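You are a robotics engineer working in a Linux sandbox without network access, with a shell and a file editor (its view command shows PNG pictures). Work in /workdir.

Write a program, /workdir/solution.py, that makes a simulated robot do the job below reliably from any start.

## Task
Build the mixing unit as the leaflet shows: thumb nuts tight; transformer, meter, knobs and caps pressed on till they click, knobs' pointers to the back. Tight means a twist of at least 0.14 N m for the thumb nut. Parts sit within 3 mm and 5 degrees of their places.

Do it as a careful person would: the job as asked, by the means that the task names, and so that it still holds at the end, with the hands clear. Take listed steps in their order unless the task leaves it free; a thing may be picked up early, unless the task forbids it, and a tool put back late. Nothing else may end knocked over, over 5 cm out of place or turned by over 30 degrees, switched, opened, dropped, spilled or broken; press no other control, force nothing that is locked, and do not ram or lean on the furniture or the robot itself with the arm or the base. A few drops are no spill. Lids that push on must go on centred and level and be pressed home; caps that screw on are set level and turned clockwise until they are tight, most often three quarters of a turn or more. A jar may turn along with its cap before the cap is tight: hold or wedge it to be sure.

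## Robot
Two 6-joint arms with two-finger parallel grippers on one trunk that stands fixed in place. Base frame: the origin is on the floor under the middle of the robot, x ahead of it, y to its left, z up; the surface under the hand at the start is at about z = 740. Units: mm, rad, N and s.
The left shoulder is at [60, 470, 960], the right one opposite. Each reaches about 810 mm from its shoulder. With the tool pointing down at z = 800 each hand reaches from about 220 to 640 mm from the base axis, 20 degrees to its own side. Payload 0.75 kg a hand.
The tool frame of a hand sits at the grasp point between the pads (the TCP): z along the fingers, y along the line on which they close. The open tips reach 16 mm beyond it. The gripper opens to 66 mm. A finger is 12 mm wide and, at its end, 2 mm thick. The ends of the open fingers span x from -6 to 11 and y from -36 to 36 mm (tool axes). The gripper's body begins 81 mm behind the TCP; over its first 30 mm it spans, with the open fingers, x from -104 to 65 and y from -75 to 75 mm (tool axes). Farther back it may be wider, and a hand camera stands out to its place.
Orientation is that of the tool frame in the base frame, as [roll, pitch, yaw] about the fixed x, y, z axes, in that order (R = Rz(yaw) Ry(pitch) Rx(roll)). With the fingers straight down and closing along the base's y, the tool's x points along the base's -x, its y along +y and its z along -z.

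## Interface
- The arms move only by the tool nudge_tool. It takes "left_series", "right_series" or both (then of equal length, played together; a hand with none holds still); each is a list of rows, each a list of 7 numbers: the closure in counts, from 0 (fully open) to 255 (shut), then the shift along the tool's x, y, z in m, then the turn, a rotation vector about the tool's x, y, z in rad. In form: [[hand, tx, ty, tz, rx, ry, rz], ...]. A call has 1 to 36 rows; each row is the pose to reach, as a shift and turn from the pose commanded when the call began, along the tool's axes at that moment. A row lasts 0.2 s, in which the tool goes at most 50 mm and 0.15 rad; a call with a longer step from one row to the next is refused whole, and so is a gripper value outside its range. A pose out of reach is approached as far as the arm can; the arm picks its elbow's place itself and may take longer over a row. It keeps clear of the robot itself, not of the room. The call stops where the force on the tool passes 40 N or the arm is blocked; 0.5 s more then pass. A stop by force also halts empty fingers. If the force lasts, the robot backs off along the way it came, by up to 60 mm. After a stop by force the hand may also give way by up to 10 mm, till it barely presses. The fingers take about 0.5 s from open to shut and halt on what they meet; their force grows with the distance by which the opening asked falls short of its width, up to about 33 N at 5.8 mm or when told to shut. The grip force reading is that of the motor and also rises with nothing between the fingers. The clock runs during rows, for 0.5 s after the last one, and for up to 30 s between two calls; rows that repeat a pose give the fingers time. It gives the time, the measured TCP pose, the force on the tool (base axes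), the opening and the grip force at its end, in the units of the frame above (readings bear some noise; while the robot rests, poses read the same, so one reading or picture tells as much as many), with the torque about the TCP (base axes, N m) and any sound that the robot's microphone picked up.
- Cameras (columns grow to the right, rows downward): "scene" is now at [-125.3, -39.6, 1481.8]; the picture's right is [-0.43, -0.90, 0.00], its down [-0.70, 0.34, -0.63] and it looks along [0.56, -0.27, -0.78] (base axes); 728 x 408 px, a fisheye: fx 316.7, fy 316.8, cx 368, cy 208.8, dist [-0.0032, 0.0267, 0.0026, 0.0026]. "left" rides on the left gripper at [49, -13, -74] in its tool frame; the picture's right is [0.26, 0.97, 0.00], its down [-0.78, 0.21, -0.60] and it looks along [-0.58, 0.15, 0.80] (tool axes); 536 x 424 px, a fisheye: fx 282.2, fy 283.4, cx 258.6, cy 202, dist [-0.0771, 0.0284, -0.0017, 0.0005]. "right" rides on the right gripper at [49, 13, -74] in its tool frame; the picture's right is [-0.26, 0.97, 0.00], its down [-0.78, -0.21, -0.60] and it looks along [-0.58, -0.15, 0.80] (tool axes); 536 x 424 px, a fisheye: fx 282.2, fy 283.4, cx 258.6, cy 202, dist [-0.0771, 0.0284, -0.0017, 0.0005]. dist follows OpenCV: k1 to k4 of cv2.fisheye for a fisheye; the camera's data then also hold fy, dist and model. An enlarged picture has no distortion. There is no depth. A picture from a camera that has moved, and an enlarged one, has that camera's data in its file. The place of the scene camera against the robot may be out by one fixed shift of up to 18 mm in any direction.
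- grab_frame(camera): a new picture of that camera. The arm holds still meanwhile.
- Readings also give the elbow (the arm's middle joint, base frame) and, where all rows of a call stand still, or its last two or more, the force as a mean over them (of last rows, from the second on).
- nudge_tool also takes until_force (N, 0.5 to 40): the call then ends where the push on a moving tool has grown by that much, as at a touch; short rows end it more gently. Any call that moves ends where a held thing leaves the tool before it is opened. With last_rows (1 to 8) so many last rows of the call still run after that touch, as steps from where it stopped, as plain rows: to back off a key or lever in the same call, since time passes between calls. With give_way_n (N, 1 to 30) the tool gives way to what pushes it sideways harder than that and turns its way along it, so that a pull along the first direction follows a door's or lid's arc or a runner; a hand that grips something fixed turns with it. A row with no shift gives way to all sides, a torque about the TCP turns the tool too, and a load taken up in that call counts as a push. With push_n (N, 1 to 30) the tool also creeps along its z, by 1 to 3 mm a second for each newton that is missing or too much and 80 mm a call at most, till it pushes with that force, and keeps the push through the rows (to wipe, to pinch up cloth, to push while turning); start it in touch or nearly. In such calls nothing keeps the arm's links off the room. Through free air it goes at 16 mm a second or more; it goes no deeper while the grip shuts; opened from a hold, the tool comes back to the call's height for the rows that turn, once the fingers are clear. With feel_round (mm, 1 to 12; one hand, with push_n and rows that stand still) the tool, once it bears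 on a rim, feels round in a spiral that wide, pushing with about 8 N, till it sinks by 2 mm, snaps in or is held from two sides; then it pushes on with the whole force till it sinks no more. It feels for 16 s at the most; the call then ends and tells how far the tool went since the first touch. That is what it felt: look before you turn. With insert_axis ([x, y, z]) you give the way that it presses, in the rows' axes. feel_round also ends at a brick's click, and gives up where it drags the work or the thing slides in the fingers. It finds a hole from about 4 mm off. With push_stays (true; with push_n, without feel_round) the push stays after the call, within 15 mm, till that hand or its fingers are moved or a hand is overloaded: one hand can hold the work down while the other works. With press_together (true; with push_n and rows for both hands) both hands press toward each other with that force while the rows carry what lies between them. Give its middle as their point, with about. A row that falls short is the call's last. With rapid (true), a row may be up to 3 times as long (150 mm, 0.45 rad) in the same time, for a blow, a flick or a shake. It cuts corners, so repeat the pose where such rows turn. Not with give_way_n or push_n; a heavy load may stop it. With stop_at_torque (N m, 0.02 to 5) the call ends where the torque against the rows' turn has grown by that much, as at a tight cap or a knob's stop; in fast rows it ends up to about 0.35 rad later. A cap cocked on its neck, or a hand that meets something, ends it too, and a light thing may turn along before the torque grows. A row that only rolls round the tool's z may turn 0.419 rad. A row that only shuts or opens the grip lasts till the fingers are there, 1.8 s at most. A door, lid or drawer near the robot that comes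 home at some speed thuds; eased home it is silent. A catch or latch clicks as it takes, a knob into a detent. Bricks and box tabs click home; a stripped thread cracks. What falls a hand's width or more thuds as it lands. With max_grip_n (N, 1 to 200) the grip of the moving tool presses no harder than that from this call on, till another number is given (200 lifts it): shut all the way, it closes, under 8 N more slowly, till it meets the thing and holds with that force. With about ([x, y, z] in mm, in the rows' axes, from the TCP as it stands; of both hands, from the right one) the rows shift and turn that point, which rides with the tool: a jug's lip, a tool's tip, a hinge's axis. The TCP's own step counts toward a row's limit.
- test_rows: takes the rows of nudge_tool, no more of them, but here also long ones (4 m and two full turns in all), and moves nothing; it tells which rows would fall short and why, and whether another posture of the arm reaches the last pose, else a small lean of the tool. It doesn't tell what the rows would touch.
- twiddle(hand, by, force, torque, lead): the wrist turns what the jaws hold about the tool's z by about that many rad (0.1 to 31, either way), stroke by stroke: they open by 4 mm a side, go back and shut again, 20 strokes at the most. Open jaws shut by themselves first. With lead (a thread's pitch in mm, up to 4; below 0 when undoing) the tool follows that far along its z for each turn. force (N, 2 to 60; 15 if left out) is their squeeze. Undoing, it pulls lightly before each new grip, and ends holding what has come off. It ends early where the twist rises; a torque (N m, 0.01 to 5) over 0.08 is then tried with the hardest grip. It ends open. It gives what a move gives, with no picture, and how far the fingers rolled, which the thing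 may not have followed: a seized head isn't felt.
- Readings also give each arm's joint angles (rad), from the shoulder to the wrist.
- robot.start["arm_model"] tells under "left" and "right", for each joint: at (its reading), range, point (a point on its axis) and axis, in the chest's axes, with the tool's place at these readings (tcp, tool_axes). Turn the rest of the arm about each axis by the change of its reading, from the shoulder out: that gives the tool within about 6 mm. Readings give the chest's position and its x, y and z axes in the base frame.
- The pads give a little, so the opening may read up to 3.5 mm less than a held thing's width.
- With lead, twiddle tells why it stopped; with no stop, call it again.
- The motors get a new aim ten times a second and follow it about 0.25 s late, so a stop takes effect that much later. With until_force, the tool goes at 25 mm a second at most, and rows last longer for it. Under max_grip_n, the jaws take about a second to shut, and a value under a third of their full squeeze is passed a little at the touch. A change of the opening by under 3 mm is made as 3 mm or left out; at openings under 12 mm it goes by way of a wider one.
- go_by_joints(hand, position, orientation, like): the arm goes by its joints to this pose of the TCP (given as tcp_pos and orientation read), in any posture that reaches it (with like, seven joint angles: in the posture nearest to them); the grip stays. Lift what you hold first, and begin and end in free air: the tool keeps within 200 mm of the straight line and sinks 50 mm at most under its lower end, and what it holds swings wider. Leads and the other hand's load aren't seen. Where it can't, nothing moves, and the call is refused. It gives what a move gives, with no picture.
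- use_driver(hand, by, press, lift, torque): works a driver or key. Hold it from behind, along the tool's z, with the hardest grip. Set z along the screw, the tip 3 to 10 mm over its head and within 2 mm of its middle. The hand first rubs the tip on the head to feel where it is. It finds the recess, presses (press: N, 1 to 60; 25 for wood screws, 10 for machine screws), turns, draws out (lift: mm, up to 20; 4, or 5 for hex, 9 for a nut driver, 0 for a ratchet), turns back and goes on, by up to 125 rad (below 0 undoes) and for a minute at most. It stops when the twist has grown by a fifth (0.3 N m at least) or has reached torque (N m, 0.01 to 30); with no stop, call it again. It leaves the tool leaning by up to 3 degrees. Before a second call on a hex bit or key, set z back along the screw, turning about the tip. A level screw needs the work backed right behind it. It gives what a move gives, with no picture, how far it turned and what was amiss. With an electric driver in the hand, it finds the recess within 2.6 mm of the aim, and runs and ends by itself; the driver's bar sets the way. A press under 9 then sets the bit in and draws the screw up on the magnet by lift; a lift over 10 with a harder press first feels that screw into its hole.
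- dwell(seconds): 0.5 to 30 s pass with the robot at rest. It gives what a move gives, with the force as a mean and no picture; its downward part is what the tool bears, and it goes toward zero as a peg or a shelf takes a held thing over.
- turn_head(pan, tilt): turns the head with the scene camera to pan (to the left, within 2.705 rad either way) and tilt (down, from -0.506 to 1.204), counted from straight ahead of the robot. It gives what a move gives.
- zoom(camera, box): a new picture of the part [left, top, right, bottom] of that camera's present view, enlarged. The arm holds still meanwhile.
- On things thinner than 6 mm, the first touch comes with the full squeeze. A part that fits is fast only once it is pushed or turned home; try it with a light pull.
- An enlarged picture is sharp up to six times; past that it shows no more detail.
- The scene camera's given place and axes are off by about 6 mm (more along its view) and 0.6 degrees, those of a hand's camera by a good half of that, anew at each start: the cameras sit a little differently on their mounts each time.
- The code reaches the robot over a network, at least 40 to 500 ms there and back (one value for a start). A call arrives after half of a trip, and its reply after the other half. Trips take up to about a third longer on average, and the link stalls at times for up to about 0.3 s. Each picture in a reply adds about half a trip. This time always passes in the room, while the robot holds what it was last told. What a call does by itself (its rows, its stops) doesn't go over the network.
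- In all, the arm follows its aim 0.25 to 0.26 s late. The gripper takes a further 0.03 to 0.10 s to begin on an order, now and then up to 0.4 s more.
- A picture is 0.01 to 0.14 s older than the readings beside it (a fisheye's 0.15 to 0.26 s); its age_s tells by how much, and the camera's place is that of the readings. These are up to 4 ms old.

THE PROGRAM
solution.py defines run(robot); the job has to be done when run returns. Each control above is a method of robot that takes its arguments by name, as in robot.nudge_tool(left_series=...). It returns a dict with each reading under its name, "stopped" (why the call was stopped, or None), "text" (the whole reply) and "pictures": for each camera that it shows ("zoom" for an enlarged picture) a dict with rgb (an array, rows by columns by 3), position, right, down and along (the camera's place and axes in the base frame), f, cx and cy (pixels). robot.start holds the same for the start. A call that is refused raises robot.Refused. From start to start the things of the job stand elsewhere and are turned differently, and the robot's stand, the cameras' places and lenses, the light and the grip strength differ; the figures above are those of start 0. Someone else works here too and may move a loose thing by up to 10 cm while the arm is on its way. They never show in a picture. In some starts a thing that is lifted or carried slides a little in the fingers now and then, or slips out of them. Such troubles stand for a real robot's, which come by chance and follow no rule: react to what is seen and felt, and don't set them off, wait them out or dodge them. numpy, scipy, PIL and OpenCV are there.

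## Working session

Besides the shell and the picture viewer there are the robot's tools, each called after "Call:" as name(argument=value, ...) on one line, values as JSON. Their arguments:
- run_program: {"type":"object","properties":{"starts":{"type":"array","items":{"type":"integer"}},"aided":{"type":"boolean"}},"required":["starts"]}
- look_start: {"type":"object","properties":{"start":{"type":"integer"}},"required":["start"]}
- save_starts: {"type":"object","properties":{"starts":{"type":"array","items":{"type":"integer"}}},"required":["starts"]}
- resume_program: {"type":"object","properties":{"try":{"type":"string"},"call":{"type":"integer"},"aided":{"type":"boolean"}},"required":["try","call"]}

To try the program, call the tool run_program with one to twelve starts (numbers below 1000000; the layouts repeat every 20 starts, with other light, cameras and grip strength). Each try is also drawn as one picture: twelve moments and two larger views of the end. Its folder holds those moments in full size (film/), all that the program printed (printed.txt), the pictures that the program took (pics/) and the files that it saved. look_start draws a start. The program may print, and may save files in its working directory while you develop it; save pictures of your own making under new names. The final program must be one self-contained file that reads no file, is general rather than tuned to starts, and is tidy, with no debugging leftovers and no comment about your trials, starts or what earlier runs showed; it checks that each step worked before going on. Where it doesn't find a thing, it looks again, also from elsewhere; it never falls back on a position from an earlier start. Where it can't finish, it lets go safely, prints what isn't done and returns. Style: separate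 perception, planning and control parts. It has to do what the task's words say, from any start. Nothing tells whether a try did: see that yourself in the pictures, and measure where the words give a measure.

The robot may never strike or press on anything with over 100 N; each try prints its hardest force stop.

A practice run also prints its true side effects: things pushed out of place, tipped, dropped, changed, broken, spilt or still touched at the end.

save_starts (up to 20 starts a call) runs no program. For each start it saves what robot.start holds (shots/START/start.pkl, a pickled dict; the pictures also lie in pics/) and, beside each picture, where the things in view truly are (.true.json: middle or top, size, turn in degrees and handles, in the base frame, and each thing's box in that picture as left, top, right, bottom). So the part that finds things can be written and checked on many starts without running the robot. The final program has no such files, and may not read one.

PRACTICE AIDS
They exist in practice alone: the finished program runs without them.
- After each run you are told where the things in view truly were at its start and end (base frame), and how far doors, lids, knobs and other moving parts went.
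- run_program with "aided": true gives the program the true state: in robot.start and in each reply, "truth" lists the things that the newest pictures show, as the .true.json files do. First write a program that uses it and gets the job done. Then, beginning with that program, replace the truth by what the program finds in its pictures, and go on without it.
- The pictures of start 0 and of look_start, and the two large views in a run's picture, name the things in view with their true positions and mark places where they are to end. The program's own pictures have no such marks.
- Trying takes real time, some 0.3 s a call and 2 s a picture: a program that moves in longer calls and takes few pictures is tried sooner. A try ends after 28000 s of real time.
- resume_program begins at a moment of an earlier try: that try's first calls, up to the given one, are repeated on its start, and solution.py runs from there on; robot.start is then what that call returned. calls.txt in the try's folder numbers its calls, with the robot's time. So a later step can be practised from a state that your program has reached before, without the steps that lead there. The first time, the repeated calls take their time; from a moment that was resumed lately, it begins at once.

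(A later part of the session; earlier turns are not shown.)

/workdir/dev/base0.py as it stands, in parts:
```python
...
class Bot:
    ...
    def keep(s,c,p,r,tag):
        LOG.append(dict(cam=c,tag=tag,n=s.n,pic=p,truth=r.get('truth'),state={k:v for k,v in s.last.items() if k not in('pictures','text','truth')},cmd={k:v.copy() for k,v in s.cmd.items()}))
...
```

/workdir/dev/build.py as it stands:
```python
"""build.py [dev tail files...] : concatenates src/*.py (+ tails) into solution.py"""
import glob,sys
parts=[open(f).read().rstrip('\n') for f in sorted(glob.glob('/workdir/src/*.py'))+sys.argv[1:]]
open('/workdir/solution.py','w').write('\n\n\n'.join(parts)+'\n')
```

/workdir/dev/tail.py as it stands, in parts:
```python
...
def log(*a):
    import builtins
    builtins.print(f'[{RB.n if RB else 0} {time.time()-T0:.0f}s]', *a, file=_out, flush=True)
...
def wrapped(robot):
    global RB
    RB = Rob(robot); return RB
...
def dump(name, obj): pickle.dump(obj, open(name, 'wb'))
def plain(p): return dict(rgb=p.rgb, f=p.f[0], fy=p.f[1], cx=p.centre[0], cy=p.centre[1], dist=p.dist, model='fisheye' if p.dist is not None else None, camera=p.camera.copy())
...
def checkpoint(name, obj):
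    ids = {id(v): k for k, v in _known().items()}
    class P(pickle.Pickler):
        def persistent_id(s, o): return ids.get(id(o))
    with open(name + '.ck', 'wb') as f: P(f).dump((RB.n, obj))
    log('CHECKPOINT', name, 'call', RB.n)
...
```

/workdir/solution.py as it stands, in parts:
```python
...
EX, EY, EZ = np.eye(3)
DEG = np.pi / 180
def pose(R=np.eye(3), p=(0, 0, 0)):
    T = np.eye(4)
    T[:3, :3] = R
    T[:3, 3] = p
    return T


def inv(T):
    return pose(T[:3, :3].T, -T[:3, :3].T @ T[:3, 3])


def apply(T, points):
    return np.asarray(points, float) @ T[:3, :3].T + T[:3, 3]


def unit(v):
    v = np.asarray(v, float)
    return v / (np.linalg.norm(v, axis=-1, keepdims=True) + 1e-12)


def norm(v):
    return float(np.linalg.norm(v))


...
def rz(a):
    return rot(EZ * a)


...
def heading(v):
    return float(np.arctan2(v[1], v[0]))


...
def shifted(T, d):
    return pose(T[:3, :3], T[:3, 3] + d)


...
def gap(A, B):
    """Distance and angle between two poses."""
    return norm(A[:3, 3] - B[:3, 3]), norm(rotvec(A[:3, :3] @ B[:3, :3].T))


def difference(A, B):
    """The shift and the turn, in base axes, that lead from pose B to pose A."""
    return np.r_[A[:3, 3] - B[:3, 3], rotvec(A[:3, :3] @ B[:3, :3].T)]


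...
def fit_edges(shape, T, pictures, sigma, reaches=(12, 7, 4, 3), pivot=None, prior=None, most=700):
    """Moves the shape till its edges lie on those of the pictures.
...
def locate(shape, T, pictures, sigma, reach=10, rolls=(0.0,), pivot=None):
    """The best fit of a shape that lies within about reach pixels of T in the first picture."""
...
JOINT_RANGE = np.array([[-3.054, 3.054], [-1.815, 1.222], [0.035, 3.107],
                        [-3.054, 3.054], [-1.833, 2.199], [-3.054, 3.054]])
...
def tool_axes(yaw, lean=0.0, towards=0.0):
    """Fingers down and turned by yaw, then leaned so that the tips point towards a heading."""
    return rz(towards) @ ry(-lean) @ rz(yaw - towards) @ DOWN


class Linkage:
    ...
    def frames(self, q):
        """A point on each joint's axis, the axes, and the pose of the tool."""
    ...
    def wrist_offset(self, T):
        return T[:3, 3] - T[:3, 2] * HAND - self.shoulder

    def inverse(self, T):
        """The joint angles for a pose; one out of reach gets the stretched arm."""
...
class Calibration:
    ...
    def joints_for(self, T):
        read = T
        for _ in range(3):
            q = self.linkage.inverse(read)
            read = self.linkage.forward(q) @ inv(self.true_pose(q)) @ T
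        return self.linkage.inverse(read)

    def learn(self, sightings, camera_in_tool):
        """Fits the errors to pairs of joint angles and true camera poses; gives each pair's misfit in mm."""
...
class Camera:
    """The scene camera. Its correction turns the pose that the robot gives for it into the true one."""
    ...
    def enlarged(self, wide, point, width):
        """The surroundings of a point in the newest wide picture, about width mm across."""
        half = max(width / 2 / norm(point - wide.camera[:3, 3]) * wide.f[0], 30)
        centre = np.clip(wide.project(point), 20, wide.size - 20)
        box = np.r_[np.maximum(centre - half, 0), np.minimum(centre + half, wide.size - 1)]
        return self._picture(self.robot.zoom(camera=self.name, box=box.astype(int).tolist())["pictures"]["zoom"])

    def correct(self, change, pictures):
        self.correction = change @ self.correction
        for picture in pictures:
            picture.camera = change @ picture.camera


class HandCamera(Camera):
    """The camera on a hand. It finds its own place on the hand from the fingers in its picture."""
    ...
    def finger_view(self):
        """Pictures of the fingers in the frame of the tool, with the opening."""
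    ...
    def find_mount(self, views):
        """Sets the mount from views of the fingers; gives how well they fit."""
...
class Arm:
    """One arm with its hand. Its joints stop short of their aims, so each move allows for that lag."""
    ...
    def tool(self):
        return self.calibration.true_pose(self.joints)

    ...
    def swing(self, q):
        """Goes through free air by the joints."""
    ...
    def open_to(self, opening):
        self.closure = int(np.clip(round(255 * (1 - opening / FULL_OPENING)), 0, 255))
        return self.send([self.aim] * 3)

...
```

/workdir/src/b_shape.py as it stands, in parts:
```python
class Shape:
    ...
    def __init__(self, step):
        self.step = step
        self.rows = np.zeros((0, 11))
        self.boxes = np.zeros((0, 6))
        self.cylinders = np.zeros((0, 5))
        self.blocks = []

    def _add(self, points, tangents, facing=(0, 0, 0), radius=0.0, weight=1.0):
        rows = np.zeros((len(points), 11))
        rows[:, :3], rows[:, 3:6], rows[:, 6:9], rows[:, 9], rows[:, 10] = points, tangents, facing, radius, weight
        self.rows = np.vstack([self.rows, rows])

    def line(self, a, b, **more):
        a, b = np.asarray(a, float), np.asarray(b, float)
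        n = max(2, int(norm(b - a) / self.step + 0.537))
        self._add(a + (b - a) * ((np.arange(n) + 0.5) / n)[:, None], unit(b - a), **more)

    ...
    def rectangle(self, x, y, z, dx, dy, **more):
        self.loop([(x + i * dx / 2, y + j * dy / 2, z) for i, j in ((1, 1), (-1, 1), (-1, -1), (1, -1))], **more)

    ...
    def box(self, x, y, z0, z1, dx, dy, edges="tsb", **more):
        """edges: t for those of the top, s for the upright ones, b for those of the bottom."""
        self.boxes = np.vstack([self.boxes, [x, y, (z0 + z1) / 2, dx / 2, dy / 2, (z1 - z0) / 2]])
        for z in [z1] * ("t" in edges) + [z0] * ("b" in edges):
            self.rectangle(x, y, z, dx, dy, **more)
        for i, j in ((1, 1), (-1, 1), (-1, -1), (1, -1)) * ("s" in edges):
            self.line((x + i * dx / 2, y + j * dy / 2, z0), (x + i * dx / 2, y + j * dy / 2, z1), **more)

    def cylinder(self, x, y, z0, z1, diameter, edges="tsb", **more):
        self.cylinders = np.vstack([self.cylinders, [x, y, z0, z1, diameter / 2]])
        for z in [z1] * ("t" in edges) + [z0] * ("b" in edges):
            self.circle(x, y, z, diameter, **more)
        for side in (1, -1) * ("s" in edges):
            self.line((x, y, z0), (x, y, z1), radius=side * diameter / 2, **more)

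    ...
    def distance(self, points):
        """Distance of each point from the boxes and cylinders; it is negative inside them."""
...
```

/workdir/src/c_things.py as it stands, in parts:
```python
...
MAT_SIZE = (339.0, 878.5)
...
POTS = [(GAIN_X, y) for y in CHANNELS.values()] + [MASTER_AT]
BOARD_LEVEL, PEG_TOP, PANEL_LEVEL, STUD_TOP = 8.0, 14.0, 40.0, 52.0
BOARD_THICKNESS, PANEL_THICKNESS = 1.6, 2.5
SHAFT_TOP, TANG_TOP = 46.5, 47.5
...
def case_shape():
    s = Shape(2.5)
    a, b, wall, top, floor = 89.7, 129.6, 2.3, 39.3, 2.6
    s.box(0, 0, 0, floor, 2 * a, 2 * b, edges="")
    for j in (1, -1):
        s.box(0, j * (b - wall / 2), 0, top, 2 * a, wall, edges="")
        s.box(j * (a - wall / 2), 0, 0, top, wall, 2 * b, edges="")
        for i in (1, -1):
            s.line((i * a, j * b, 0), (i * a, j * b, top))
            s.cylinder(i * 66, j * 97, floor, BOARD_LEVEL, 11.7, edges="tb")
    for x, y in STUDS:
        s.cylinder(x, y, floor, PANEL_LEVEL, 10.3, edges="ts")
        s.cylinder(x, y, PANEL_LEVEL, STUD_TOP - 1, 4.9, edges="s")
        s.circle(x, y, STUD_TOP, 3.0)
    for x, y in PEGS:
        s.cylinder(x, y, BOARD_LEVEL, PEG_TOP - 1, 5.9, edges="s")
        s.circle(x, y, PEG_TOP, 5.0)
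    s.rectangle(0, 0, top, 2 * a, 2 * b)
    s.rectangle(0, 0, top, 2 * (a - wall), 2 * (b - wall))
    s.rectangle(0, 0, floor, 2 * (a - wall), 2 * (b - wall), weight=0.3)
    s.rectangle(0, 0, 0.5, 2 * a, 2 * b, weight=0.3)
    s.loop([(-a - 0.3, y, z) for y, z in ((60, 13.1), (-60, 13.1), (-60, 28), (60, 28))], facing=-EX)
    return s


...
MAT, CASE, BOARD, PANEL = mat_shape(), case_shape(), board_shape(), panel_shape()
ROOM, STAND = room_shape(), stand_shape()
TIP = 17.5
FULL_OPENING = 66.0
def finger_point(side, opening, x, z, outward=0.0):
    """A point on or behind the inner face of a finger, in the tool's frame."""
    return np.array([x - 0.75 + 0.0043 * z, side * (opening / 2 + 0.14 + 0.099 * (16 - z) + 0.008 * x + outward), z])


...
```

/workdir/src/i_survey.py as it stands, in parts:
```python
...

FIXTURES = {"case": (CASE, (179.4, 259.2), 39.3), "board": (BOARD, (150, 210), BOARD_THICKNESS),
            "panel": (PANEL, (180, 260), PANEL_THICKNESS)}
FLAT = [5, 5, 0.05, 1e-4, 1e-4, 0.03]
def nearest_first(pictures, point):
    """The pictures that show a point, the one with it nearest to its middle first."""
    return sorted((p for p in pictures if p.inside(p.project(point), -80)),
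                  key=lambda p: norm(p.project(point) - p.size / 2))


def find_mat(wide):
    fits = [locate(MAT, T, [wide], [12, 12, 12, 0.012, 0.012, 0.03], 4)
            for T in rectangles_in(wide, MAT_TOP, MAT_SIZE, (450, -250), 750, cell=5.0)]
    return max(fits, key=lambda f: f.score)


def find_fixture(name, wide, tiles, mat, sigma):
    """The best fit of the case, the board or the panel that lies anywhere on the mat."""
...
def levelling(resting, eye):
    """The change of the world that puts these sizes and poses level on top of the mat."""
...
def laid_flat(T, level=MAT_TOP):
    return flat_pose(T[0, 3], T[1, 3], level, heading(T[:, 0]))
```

```bash
cd /workdir; python3 - <<'E'
s=open('src/c_things.py').read()
s=s.replace('= 8.0, 14.0, 40.0, 52.0','= 11.0, 17.0, 43.0, 55.0').replace('2.3, 39.3, 2.6','2.3, CASE_RIM, 5.6').replace('BOARD_THICKNESS, PANEL_THICKNESS = 1.6, 2.5','CASE_RIM, BOARD_THICKNESS, PANEL_THICKNESS = 42.3, 1.6, 2.5')
s=s.replace('s.rectangle(0, 0, 0.5, 2 * a','s.rectangle(0, 0, 3.3, 2 * a').replace('((60, 13.1), (-60, 13.1), (-60, 28), (60, 28))','((60, 16.1), (-60, 16.1), (-60, 31), (60, 31))').replace('s.line((i * a, j * b, 0), (i * a','s.line((i * a, j * b, 3), (i * a')
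open('src/c_things.py','w').write(s)
s=open('src/i_survey.py').read()
s=s.replace('(179.4, 259.2), 39.3)','(179.4, 259.2), CASE_RIM)')
open('src/i_survey.py','w').write(s)
E
cat > src/k_planning.py <<'E'
# =====================================================================================
# Planning: what an arm can reach without touching anything, and the way there
# =====================================================================================

WRIST_REACH = 596.0


def grid(*axes):
    return np.stack(np.meshgrid(*axes), -1).reshape(-1, len(axes))


def finger_skin():
    """Rows of x, z and outward distance that cover a finger."""
    rows = []
    for z in (TIP, 14, 10, 5, 0, -7, -15, -25, -35, -46, -58, -70):
        front = np.interp(z, (-81, -46, -30, TIP), (22, 28, 18.3, 9.1))
        back = np.interp(z, (-50, TIP), (-25, -1))
        thick = np.interp(z, (-30, TIP), (18.4, 1.6))
        rows += [(x, z, outward) for x in np.linspace(back, front, 3 if z > -10 else 5) for outward in (0, thick)]
    return np.array(rows)


FINGER_SKIN = finger_skin()
HAND_SKIN = np.vstack([grid(np.linspace(-104, 65, 13), np.linspace(-75, 75, 11), [-81]),
                       grid(np.linspace(-104, 65, 7), [-75, 75], [-111]),
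                       grid([-104, 65], np.linspace(-50, 50, 5), [-111]),
                       grid([38, 63], [-25, 0, 25], [-64])])


def finger_points(opening):
    return np.hstack([finger_point(side, opening, *FINGER_SKIN.T) for side in (1, -1)]).T


def distance_to(obstacles, points, near=60.0):
    """The least distance from the points to the obstacles, up to near."""
    least = near
    for shape, T in obstacles:
        local = (points - T[:3, 3]) @ T[:3, :3]
        close = local[((local > shape.bounds[0] - least) & (local < shape.bounds[1] + least)).all(1)]
        if len(close):
            least = min(least, shape.distance(close).min())
    return least


def arm_room(arm, T, obstacles, near=30.0):
    """The room left round the body of the hand and the forearm when the tool is at T."""
    elbow, wrist = arm.linkage.frames(arm.linkage.inverse(T))[0][2:4]
    links = np.vstack([np.linspace(elbow, wrist, 13), np.linspace(wrist, apply(T, (0, 0, -125)), 4)])
    return min(distance_to(obstacles, apply(T, HAND_SKIN), near), distance_to(obstacles, links, near + 38) - 38)


def finger_room(T, opening, obstacles, near=30.0):
    return distance_to(obstacles, apply(T, finger_points(opening)), near)


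def joint_room(arm, T):
    """How far, in rad, a pose is from the ends of the joints' ranges; negative where it is out of reach."""
    spare = WRIST_REACH - norm(arm.linkage.wrist_offset(T))
    if spare < 0:
        return spare
    q = arm.linkage.inverse(T)
    return min((q - JOINT_RANGE[:, 0]).min() - 0.1, (JOINT_RANGE[:, 1] - q).min() - 0.1, q[4] - 0.3, 1.7 - abs(q[3]))


def is_free(arm, T, opening, obstacles, room):
    return (joint_room(arm, T) > 0 and arm_room(arm, T, obstacles, room) >= room
            and finger_room(T, opening, obstacles, room) >= room)


def bearing(arm, point):
    return heading(point - arm.linkage.shoulder)


def view_pose(mount, point, distance, R, through=(14, 0, 16)):
    """The tool's pose at which its camera sees a point from this far, in line with a point of the tool."""
    eye = mount[:3, 3]
    return pose(R, point - R @ (eye + unit(through - eye) * distance))


def drawn_in(arm, towards, radius, height):
    return pose(tool_axes(towards), (arm.linkage.shoulder + rz(towards) @ (radius, 0, 0)) * (1, 1, 0) + EZ * height)


def way_room(arm, start, goal, obstacles, load):
    """The least room along the joints' straight way between two poses."""
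    a, b = arm.linkage.inverse(start), arm.linkage.inverse(goal)
    shift, turn = gap(start, goal)
    carried = np.vstack([finger_points(arm.opening), *load])
    return min(min(arm_room(arm, T, obstacles), distance_to(obstacles, apply(T, carried), 30))
               for T in map(arm.linkage.forward, np.linspace(a, b, int(max(shift / 25, turn / 0.15)) + 3)))


def route(arm, goal, obstacles, load=()):
    """Poses that lead from where the arm is to the goal, as clear of the obstacles as its ends are."""
    start = arm.tool
    needed = min(20, *(0.7 * way_room(arm, T, T, obstacles, load) for T in (start, goal)))
    raised = [shifted(T, EZ * max(890 - T[2, 3], 0)) for T in (start, goal)]
    raised = [T if joint_room(arm, T) > 0 else end for T, end in zip(raised, (start, goal))]
    near = [drawn_in(arm, bearing(arm, T[:3, 3]), 270, 960) for T in (start, goal)]
    middle = drawn_in(arm, arm.linkage.sense * 50 * DEG, 400, 950)
    choices = [[], raised[1:], raised[:1], raised, [middle], [raised[0], middle, raised[1]], near[:1], near[1:], near,
               [raised[0], *near, raised[1]]]
    best = (-np.inf, None)
    for stops in choices:
        poses = [start, *stops, goal]
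        room = min(way_room(arm, a, b, obstacles, load) for a, b in zip(poses, poses[1:]))
        best = max(best, (room, poses[1:]), key=lambda item: item[0])
        if room >= needed:
            break
    return best[1] if best[0] > min(needed, 3) - 1e-6 else None


def calibration_views(arm, mount, targets, obstacles, count):
    """Pairs of a target's name and a pose that sees it, in postures as unlike each other as can be."""
    random = np.random.default_rng(0)
    views = []
    for _ in range(500):
        name = random.choice(list(targets))
        point = targets[name][:3, 3] + EZ * 15
        ahead = bearing(arm, point)
        R = tool_axes(ahead + random.uniform(-2.6, 2.6), random.uniform(0, 40 * DEG), random.uniform(-np.pi, np.pi))
        T = view_pose(mount, point, random.uniform(200, 330), R)
        steep = unit(apply(T, mount[:3, 3]) - point)[2] > 0.62
        if steep and is_free(arm, T, FULL_OPENING, obstacles, 45):
            views.append((name, T))
    joints = np.array([arm.linkage.inverse(T) for _, T in views]) * (2, 2, 1.5, 1, 1, 0.4)
    chosen = [int(np.linalg.norm(joints - joints.mean(0), axis=1).argmin())]
    while len(chosen) < min(count, len(views)):
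        chosen.append(int(np.linalg.norm(joints[:, None] - joints[chosen], axis=2).min(1).argmax()))
    return [views[i] for i in chosen]


E
python3 - <<'E'
s=open('/workdir/src/b_shape.py').read()
s=s.replace('''        self.blocks = []

''','''        self.blocks = []
        self.bounds = np.array([[np.inf] * 3, [-np.inf] * 3])

    def _enclose(self, x, y, z0, z1, dx, dy):
        self.bounds = np.array([np.minimum(self.bounds[0], (x - dx / 2, y - dy / 2, z0)),
                                np.maximum(self.bounds[1], (x + dx / 2, y + dy / 2, z1))])

''',1).replace('''        self.boxes = np.vstack([self.boxes, [x''','''        self._enclose(x, y, z0, z1, dx, dy)
        self.boxes = np.vstack([self.boxes, [x''').replace('''        self.cylinders = np.vstack(''','''        self._enclose(x, y, z0, z1, diameter, diameter)
        self.cylinders = np.vstack(''')
open('/workdir/src/b_shape.py','w').write(s)
E
cat > src/m_bench.py <<'E'
# =====================================================================================
# The bench: the robot's arms and cameras, and what is known about the things on the table
# =====================================================================================


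class Trouble(Exception):
    """A step did not go as planned; it may be tried again."""


class Bench:
    def __init__(self, robot):
        self.robot = robot
        self.left, self.right = Arm(robot, "left"), Arm(robot, "right")
        self.arms = (self.left, self.right)
        self.head = Camera(robot, "scene")
        self.camera = {arm.name: HandCamera(robot, arm) for arm in self.arms}
        self.parked = set()
        self.mat = None
        self.fixtures = {}
        self.parts = []

    def obstacles(self, *without):
        things = [(FIXTURES[name][0], T) for name, T in self.fixtures.items() if name not in without]
        things += [(part.kind.shape, part.T) for part in self.parts if part.T is not None and part not in without]
        return [(ROOM, self.mat), (STAND, np.eye(4))] + things

    def park_pose(self, arm):
        return drawn_in(arm, (-60 if arm is self.left else -100) * DEG, 185, 1000)

    def park(self, arm):
        if arm.name not in self.parked:
            if self.mat is None:
                for T in (drawn_in(arm, bearing(arm, arm.tool[:3, 3]), 185, 1000), self.park_pose(arm)):
                    arm.swing(arm.linkage.inverse(T))
            else:
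                self.travel(arm, self.park_pose(arm), alone=False)
            self.parked.add(arm.name)

    def travel(self, arm, goal, without=(), load=(), alone=True):
        """Takes a hand through free air to a pose, with the other arm out of the way."""
        if alone:
            self.park(self.left if arm is self.right else self.right)
        self.parked.discard(arm.name)
        stops = route(arm, goal, self.obstacles(*without), load)
        if stops is None:
            raise Trouble("there is no free way for the arm")
        for T in stops:
            if not arm.swing(arm.calibration.joints_for(T)):
                raise Trouble("the arm was stopped on its way")

    def set_up(self):
        for arm in self.arms:
            self.park(arm)
        self.map_table()
        for arm in self.arms:
            self.calibrate(arm)

    def head_pictures(self, wide):
        return [self.head.enlarged(wide, apply(self.mat, (-20, y, 0)), 400) for y in (-350, -100, 150, 400)]

    def map_table(self):
        """Finds the mat and the three large things on it, and levels the head's camera by them."""
        for head in (None, (-0.3, 0.9), (-0.6, 0.8), (0.1, 0.8)):
            if head:
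                self.robot.turn_head(pan=head[0], tilt=head[1])
            wide = self.head.wide()
            mat = find_mat(wide)
            if mat.score < 0.7:
                continue
            self.mat = mat.T
            tiles = self.head_pictures(wide)
            resting = [(MAT_SIZE, fit_edges(MAT, mat.T, tiles, [12, 12, 12, 0.012, 0.012, 0.03], (12, 8, 5, 3)).T)]
            change = levelling(resting, wide.camera[:3, 3])
            self.head.correct(change, [wide, *tiles])
            mat = change @ resting[0][1]
            fits = {name: find_fixture(name, wide, tiles, mat, [5, 5, 2, 0.005, 0.005, 0.03]) for name in FIXTURES}
            if any(fit is None or fit.score < 0.55 for fit in fits.values()):
                continue
            resting = [(MAT_SIZE, mat)] + [(FIXTURES[name][1], fit.T) for name, fit in fits.items()]
            change = levelling(resting, wide.camera[:3, 3])
            self.head.correct(change, [wide, *tiles])
            self.mat = laid_flat(change @ mat)
            for name, fit in fits.items():
                T = laid_flat(change @ fit.T)
                self.fixtures[name] = fit_edges(FIXTURES[name][0], T, nearest_first(tiles, T[:3, 3]), FLAT, (4, 3)).T
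            return tiles
        raise Trouble("the mat, the case, the board or the panel is not to be seen")

    def calibrate(self, arm):
        """Learns where the hand's camera sits, and where the hand truly is, from looks at the large things."""
        camera = self.camera[arm.name]
        views = calibration_views(arm, camera.mount, self.fixtures, self.obstacles(), 10)
        self.travel(arm, views[0][1])
        fingers = []
        for opening in (46, 30, 14):
            arm.open_to(opening)
            fingers.append(camera.finger_view())
        log('mount', camera.find_mount(fingers), difference(camera.mount, camera.given_mount) * [1, 1, 1, 1e3, 1e3, 1e3])
        arm.open_to(0)
        sightings = []
        for name, T in views:
            self.travel(arm, T)
            wide = camera.wide()
            sure = len(sightings) >= 3
            fit = locate(FIXTURES[name][0], self.fixtures[name], [wide], [8, 8, 8, 0.05, 0.05, 0.05],
                         20 if sure else 45, (0,) if sure else (-0.05, 0, 0.05), wide.camera[:3, 3])
            log(name, round(fit.score, 2), difference(fit.T, self.fixtures[name]) * [1, 1, 1, 1e3, 1e3, 1e3], arm.joints)
            if fit.score > 0.5:
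                sightings.append((arm.joints, self.fixtures[name] @ inv(fit.T) @ wide.camera))
                misfits = arm.calibration.learn(sightings, camera.mount)
        log(misfits, (arm.calibration.errors.reshape(4, 6) * [[1, 1, 1, 1e3, 1e3, 1e3], [1e3] * 6, [1e3] * 6, [1, 1, 1, 1e3, 1e3, 1e3]]).round(1).tolist())


E
cat > dev/e7.py <<'E'
def run(robot):
    robot = wrapped(robot); b = Bench(robot)
    for arm in b.arms: b.park(arm)
    tiles = b.map_table(); keep = dict(tiles=[plain(p) for p in tiles], mat=b.mat, fixtures=b.fixtures, truth=robot.lasttruth, views=[])
    all_truth = {(t['name'], tuple(t['centre'])): t for t in robot.start['truth']}
    for y in (-350, 150, 400):
        b.head.enlarged(b.head.wide(), apply(b.mat, (-20, y, 0)), 300); all_truth.update({(t['name'], tuple(t['centre'])): t for t in robot.lasttruth})
    keep['truth'] = list(all_truth.values())
    for arm in b.arms: b.calibrate(arm)
    checkpoint('setup', b)
    tb = [t for t in keep['truth'] if t['name'] == 'circuit board'][0]; tp = [t for t in keep['truth'] if t['name'] == 'mixing unit panel'][0]
    a = (np.array(tb['centre']) * (1, 1, 0), np.array(tp['centre']) * (1, 1, 0)); c = (b.fixtures['board'][:3, 3] * (1, 1, 0), b.fixtures['panel'][:3, 3] * (1, 1, 0))
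    R = rz(heading(c[1] - c[0]) - heading(a[1] - a[0])); W = pose(R, c[0] - R @ a[0]); keep['W'] = W
    rng = np.random.default_rng(int(tb['centre'][0] + tb['centre'][1]))
    todo = [t for t in keep['truth'] if t['name'] in ('thumb nut', 'gain knob', 'fader cap', 'level meter', 'copper transformer', 'master knob')]
    for t in sorted(todo, key=lambda t: t['centre'][1]):
        X = apply(W, t['centre']); arm = b.left if X[1] > -20 else b.right; cam = b.camera[arm.name]
        if not t['tilt'] and t['name'] in ('thumb nut', 'gain knob', 'fader cap') and rng.random() < .5: continue
        for k in range(3 if t['tilt'] else 1):
            for _ in range(200):
                T = view_pose(cam.mount, X, 135, tool_axes(rng.uniform(-np.pi, np.pi), rng.uniform(0, .4), rng.uniform(-np.pi, np.pi)))
                if is_free(arm, T, 45, b.obstacles(), 18) and T[2, 3] > 800: break
            else: log('no view', t); continue
            try:
                b.travel(arm, T)
            except Exception as e: log('ERR', repr(e)); continue
            if arm.opening < 40: arm.open_to(45)
            w = cam.wide(); z = cam.enlarged(w, X, 60)
            keep['views'].append(dict(t=t, X=X, wide=plain(w), zoom=plain(z), tool=arm.tool, opening=arm.opening, miss=difference(arm.tool, T)))
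    dump('keep.pkl', keep); log('done')
E
python3 dev/build.py dev/tail.py dev/e7.py; python3 -m py_compile solution.py
```

```text
(no output)
```

Call:
run_program(starts=[31,46], aided=true)

```text
start 31: the program ran to its end; ended at 211 s after 184 calls; force stops 0; side effects: none; picture: runs/010_start31/film.png
truly, at the start (base frame, mm): circuit board middle [484.0, 107.0, 771.0], turned -90.0 degrees; mixing unit panel middle [479.0, -498.0, 766.0], turned -90.0 degrees; copper transformer middle [371.0, 195.0, 760.0], turned 11.0 degrees; level meter middle [372.0, 119.0, 760.0], turned -35.0 degrees; gain knob middle [265.0, -655.0, 750.0], turned -174.0 degrees; fader cap middle [306.0, -643.0, 754.0], turned 40.0 degrees; thumb nut middle [414.0, 251.0, 749.0], turned 55.0 degrees; gain knob middle [346.0, -572.0, 756.0], turned 150.0 degrees; fader cap middle [312.0, -506.0, 755.0], turned -111.0 degrees; thumb nut middle [323.0, 103.0, 754.0], turned -12.0 degrees; gain knob middle [269.0, -558.0, 756.0], turned 170.0 degrees; fader cap middle [264.0, -596.0, 755.0], turned -107.0 degrees; thumb nut middle [293.0, 176.0, 754.0], turned -54.0 degrees; gain knob middle [264.0, -511.0, 756.0], turned -114.0 degrees; fader cap middle [349.0, -469.0, 755.0], turned -107.0 degrees; thumb nut middle [300.0, 259.0, 750.0], turned 8.0 degrees
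truly, at the end (base frame, mm): circuit board middle [484.0, 107.0, 771.0], turned -90.0 degrees; mixing unit panel middle [479.0, -498.0, 766.0], turned -90.0 degrees; copper transformer middle [371.0, 195.0, 760.0], turned 11.0 degrees; level meter middle [378.0, 72.0, 760.0], turned -36.0 degrees; gain knob middle [265.0, -655.0, 750.0], turned -174.0 degrees; fader cap middle [306.0, -643.0, 754.0], turned 40.0 degrees; thumb nut middle [414.0, 251.0, 749.0], turned 55.0 degrees; gain knob middle [346.0, -572.0, 756.0], turned 150.0 degrees; thumb nut middle [323.0, 103.0, 754.0], turned -12.0 degrees; gain knob middle [269.0, -558.0, 756.0], turned 170.0 degrees; fader cap middle [264.0, -596.0, 755.0], turned -107.0 degrees; thumb nut middle [293.0, 176.0, 754.0], turned -54.0 degrees; gain knob middle [264.0, -511.0, 756.0], turned -114.0 degrees; fader cap middle [349.0, -469.0, 755.0], turned -107.0 degrees; thumb nut middle [300.0, 259.0, 750.0], turned 8.0 degrees; master knob middle [359.0, -19.0, 756.0], turned 125.0 degrees

start 46: the program ran to its end; ended at 158 s after 163 calls; force stops 1, the hardest at 40 N; side effects: none; picture: runs/010_start46/film.png
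truly, at the start (base frame, mm): circuit board middle [534.0, -43.0, 771.0], turned -90.0 degrees; mixing unit panel middle [529.0, -648.0, 766.0], turned -90.0 degrees; copper transformer middle [296.0, -14.0, 760.0], turned 95.0 degrees; level meter middle [445.0, 99.0, 758.0], turned -153.0 degrees; gain knob middle [271.0, -790.0, 750.0], turned 113.0 degrees; fader cap middle [379.0, -658.0, 755.0], turned -107.0 degrees; thumb nut middle [424.0, -54.0, 754.0], turned 115.0 degrees; gain knob middle [389.0, -533.0, 756.0], turned -98.0 degrees; fader cap middle [404.0, -776.0, 755.0], turned 10.0 degrees; thumb nut middle [510.0, 103.0, 750.0], turned 178.0 degrees; gain knob middle [303.0, -677.0, 756.0], turned 69.0 degrees; fader cap middle [384.0, -727.0, 755.0], turned -124.0 degrees; thumb nut middle [372.0, -57.0, 754.0], turned -65.0 degrees; gain knob middle [340.0, -604.0, 756.0], turned -128.0 degrees; fader cap middle [294.0, -544.0, 755.0], turned 129.0 degrees; thumb nut middle [381.0, 52.0, 754.0], turned 46.0 degrees
truly, at the end (base frame, mm): circuit board middle [534.0, -43.0, 771.0], turned -90.0 degrees; mixing unit panel middle [529.0, -648.0, 766.0], turned -90.0 degrees; copper transformer middle [296.0, -14.0, 760.0], turned 95.0 degrees; level meter middle [445.0, 101.0, 758.0], turned -151.0 degrees; gain knob middle [271.0, -790.0, 750.0], turned 113.0 degrees; fader cap middle [379.0, -658.0, 755.0], turned -107.0 degrees; gain knob middle [389.0, -533.0, 756.0], turned -98.0 degrees; fader cap middle [404.0, -776.0, 755.0], turned 10.0 degrees; thumb nut middle [510.0, 103.0, 750.0], turned 178.0 degrees; gain knob middle [303.0, -677.0, 756.0], turned 69.0 degrees; fader cap middle [384.0, -727.0, 755.0], turned -124.0 degrees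; thumb nut middle [372.0, -57.0, 754.0], turned -65.0 degrees; gain knob middle [340.0, -604.0, 756.0], turned -128.0 degrees; fader cap middle [294.0, -544.0, 755.0], turned 129.0 degrees; thumb nut middle [381.0, 52.0, 754.0], turned 46.0 degrees; master knob middle [386.0, -176.0, 756.0], turned 62.0 degrees
truly, parts that move: teal mailer front wall turns from 90 (shut) to 0 (open) degrees: 0 at the start, 0 to 0 on the way, 0 at the end
```

```bash
cd /workdir; cut -c1-260 runs/010_start31/out.txt; grep -v "board\|panel\|case" runs/010_start46/out.txt | cut -c1-300
```

```text
[27 23s] mount 0.91985043304098 [-4.46 -0.31  0.1  11.01  2.6  -2.1 ]
[31 26s] board 0.81 [-4.27 -0.44 -0.22 10.58 -5.93  7.06] [ 0.76  0.67  1.15 -0.07  1.29 -0.01]
[34 29s] board 0.79 [ -1.13  -3.96   0.84  -4.92  11.13 -12.33] [ 0.87  0.12  2.11 -0.54  0.5   0.04]
[37 32s] case 0.8 [  0.98  -5.61   5.36 -17.09   2.31  -7.99] [ 1.38  0.91  0.66 -0.45  1.11  1.82]
[40 35s] board 0.82 [-0.82  1.05 -0.76  0.19  2.99  3.26] [ 1.08  0.55  1.48 -0.72  0.94  2.66]
[43 38s] case 0.81 [-0.33  0.21  0.4  -0.26  6.19  1.79] [ 1.28  0.74  1.02 -0.6   1.03 -0.86]
[46 41s] board 0.81 [ 0.92 -0.1  -0.11  0.07  6.75  1.22] [0.72 0.25 1.55 0.06 0.86 2.26]
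[49 46s] board 0.82 [-1.27  0.37 -1.22  2.89 -9.38 -2.7 ] [ 0.62  0.8   0.61 -0.06  1.77 -1.67]
[52 48s] board 0.86 [ 0.37 -0.03 -0.32 -0.98 -7.39 -1.3 ] [ 0.64  0.48  1.49 -0.02  0.88 -2.19]
[55 52s] board 0.8 [ 0.06 -0.38 -0.53  1.84  4.48 -5.23] [0.7  0.8  0.63 0.13 1.6  1.83]
[57 54s] board 0.8 [ 0.17  0.45  0.24 -1.29 -3.63 -1.57] [0.71 0.47 1.6  0.09 0.81 0.12]
[57 54s] [0.28 0.83 1.05 0.75 2.19 2.6  2.61 1.51 1.78 1.02] [[1.9, -3.5, -3.9, -1.2, -9.0, 9.0], [-9.0, -2.1, 4.8, 23.6, -0.5, -20.1], [0.0, 0.1, 1.2, -0.1, -1.0, 0.0], [-0.9, 1.0, -3.0, -4.7, -5.8, 11.3]]
[69 64s] mount 0.9270570406685029 [-0.47 -1.35  3.24 -4.47  1.21 -2.74]
[72 66s] panel 0.97 [-18.87   6.25  -3.41  42.21  40.19  -0.5 ] [ 0.14  0.21  1.66 -0.19  1.38 -0.22]
[74 68s] case 0.81 [ -4.72  -0.82  -4.21  -7.75  39.94 -10.01] [ 1.08  0.89  0.74 -0.34  1.91  1.34]
[78 73s] panel 0.98 [  1.39   4.44  -0.08  -5.99 -10.39  -2.43] [-0.28  1.    0.6   0.19  1.99 -2.63]
[81 77s] case 0.8 [ 1.09  0.67  0.6  -1.29 -2.01 -4.06] [ 1.25  0.1   1.96 -0.53  1.06  1.79]
[84 80s] panel 0.99 [ 0.93  1.44 -0.48 11.62  2.15  4.93] [-0.3   0.    2.44  1.41  0.39  0.43]
[87 83s] panel 0.98 [-0.11  0.45  0.44  3.16  0.37 -0.42] [-0.63  0.34  1.68  0.54  1.25 -2.98]
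[90 86s] case 0.78 [ -0.02   0.28  -2.     0.32 -10.07   0.45] [ 1.    0.18  1.96 -0.67  0.83 -2.95]
[93 89s] board 0.84 [-2.2   1.02 -2.19  6.78 -0.33  1.58] [ 0.78  0.66  0.99  0.1   1.1  -1.81]
[97 93s] panel 0.98 [ 0.94  0.87  1.01 -4.26  5.51  0.42] [-0.36  0.82  0.73  0.48  1.87  1.91]
[100 96s] panel 0.98 [0.16 0.43 1.19 3.76 0.21 1.96] [ 0.07 -0.34  2.29 -0.44  0.75 -2.1 ]
[100 96s] [2.07 1.53 0.69 1.04 0.67 0.67 4.45 2.89 2.1  1.09] [[3.8, -0.4, -0.2, -3.1, 8.3, 9.4], [9.4, -7.1, -2.5, -40.7, -19.0, 22.5], [0.0, 0.2, 0.4, -0.9, 1.0, -0.0], [-1.6, 0.8, -1.2, 2.4, -9.0, 12.7]]
[100 96s] CHECKPOINT setup call 100
[184 160s] done
[1 1s]    >> go_by_joints stopped (left hand): the force on the tool passed its limit at 40 N (the readings are from after the stop); the commanded pose is now the measured one
[25 20s] mount 0.9201451924872371 [-1.07  0.89  6.76  2.57 12.98  1.84]
[52 46s] [0.87 2.19 0.67 1.43 3.59 1.03 1.4  1.15 1.13 0.52] [[-2.0, -1.1, -3.3, 0.1, 2.2, 0.6], [-0.6, 5.8, -9.3, -5.2, -36.8, 2.7], [0.0, -0.6, -0.7, 1.0, 0.4, 0.0], [-0.9, 0.5, -1.9, -5.0, -4.6, -1.5]]
[64 55s] mount 0.8299603693736347 [-3.07 -2.89  1.03  0.98 11.28 -7.13]
[95 86s] [2.05 1.49 0.83 0.58 1.4  1.12 2.2  1.22 0.65 0.83] [[22.0, -4.1, -0.3, 1.2, -10.2, 1.5], [1.5, 7.2, 1.5, 10.8, 35.0, 12.0], [0.0, -0.0, 1.0, 4.3, 0.7, -0.0], [-0.3, 1.1, -1.3, -0.8, -7.0, 6.7]]
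[95 86s] CHECKPOINT setup call 95
[163 133s] done
```

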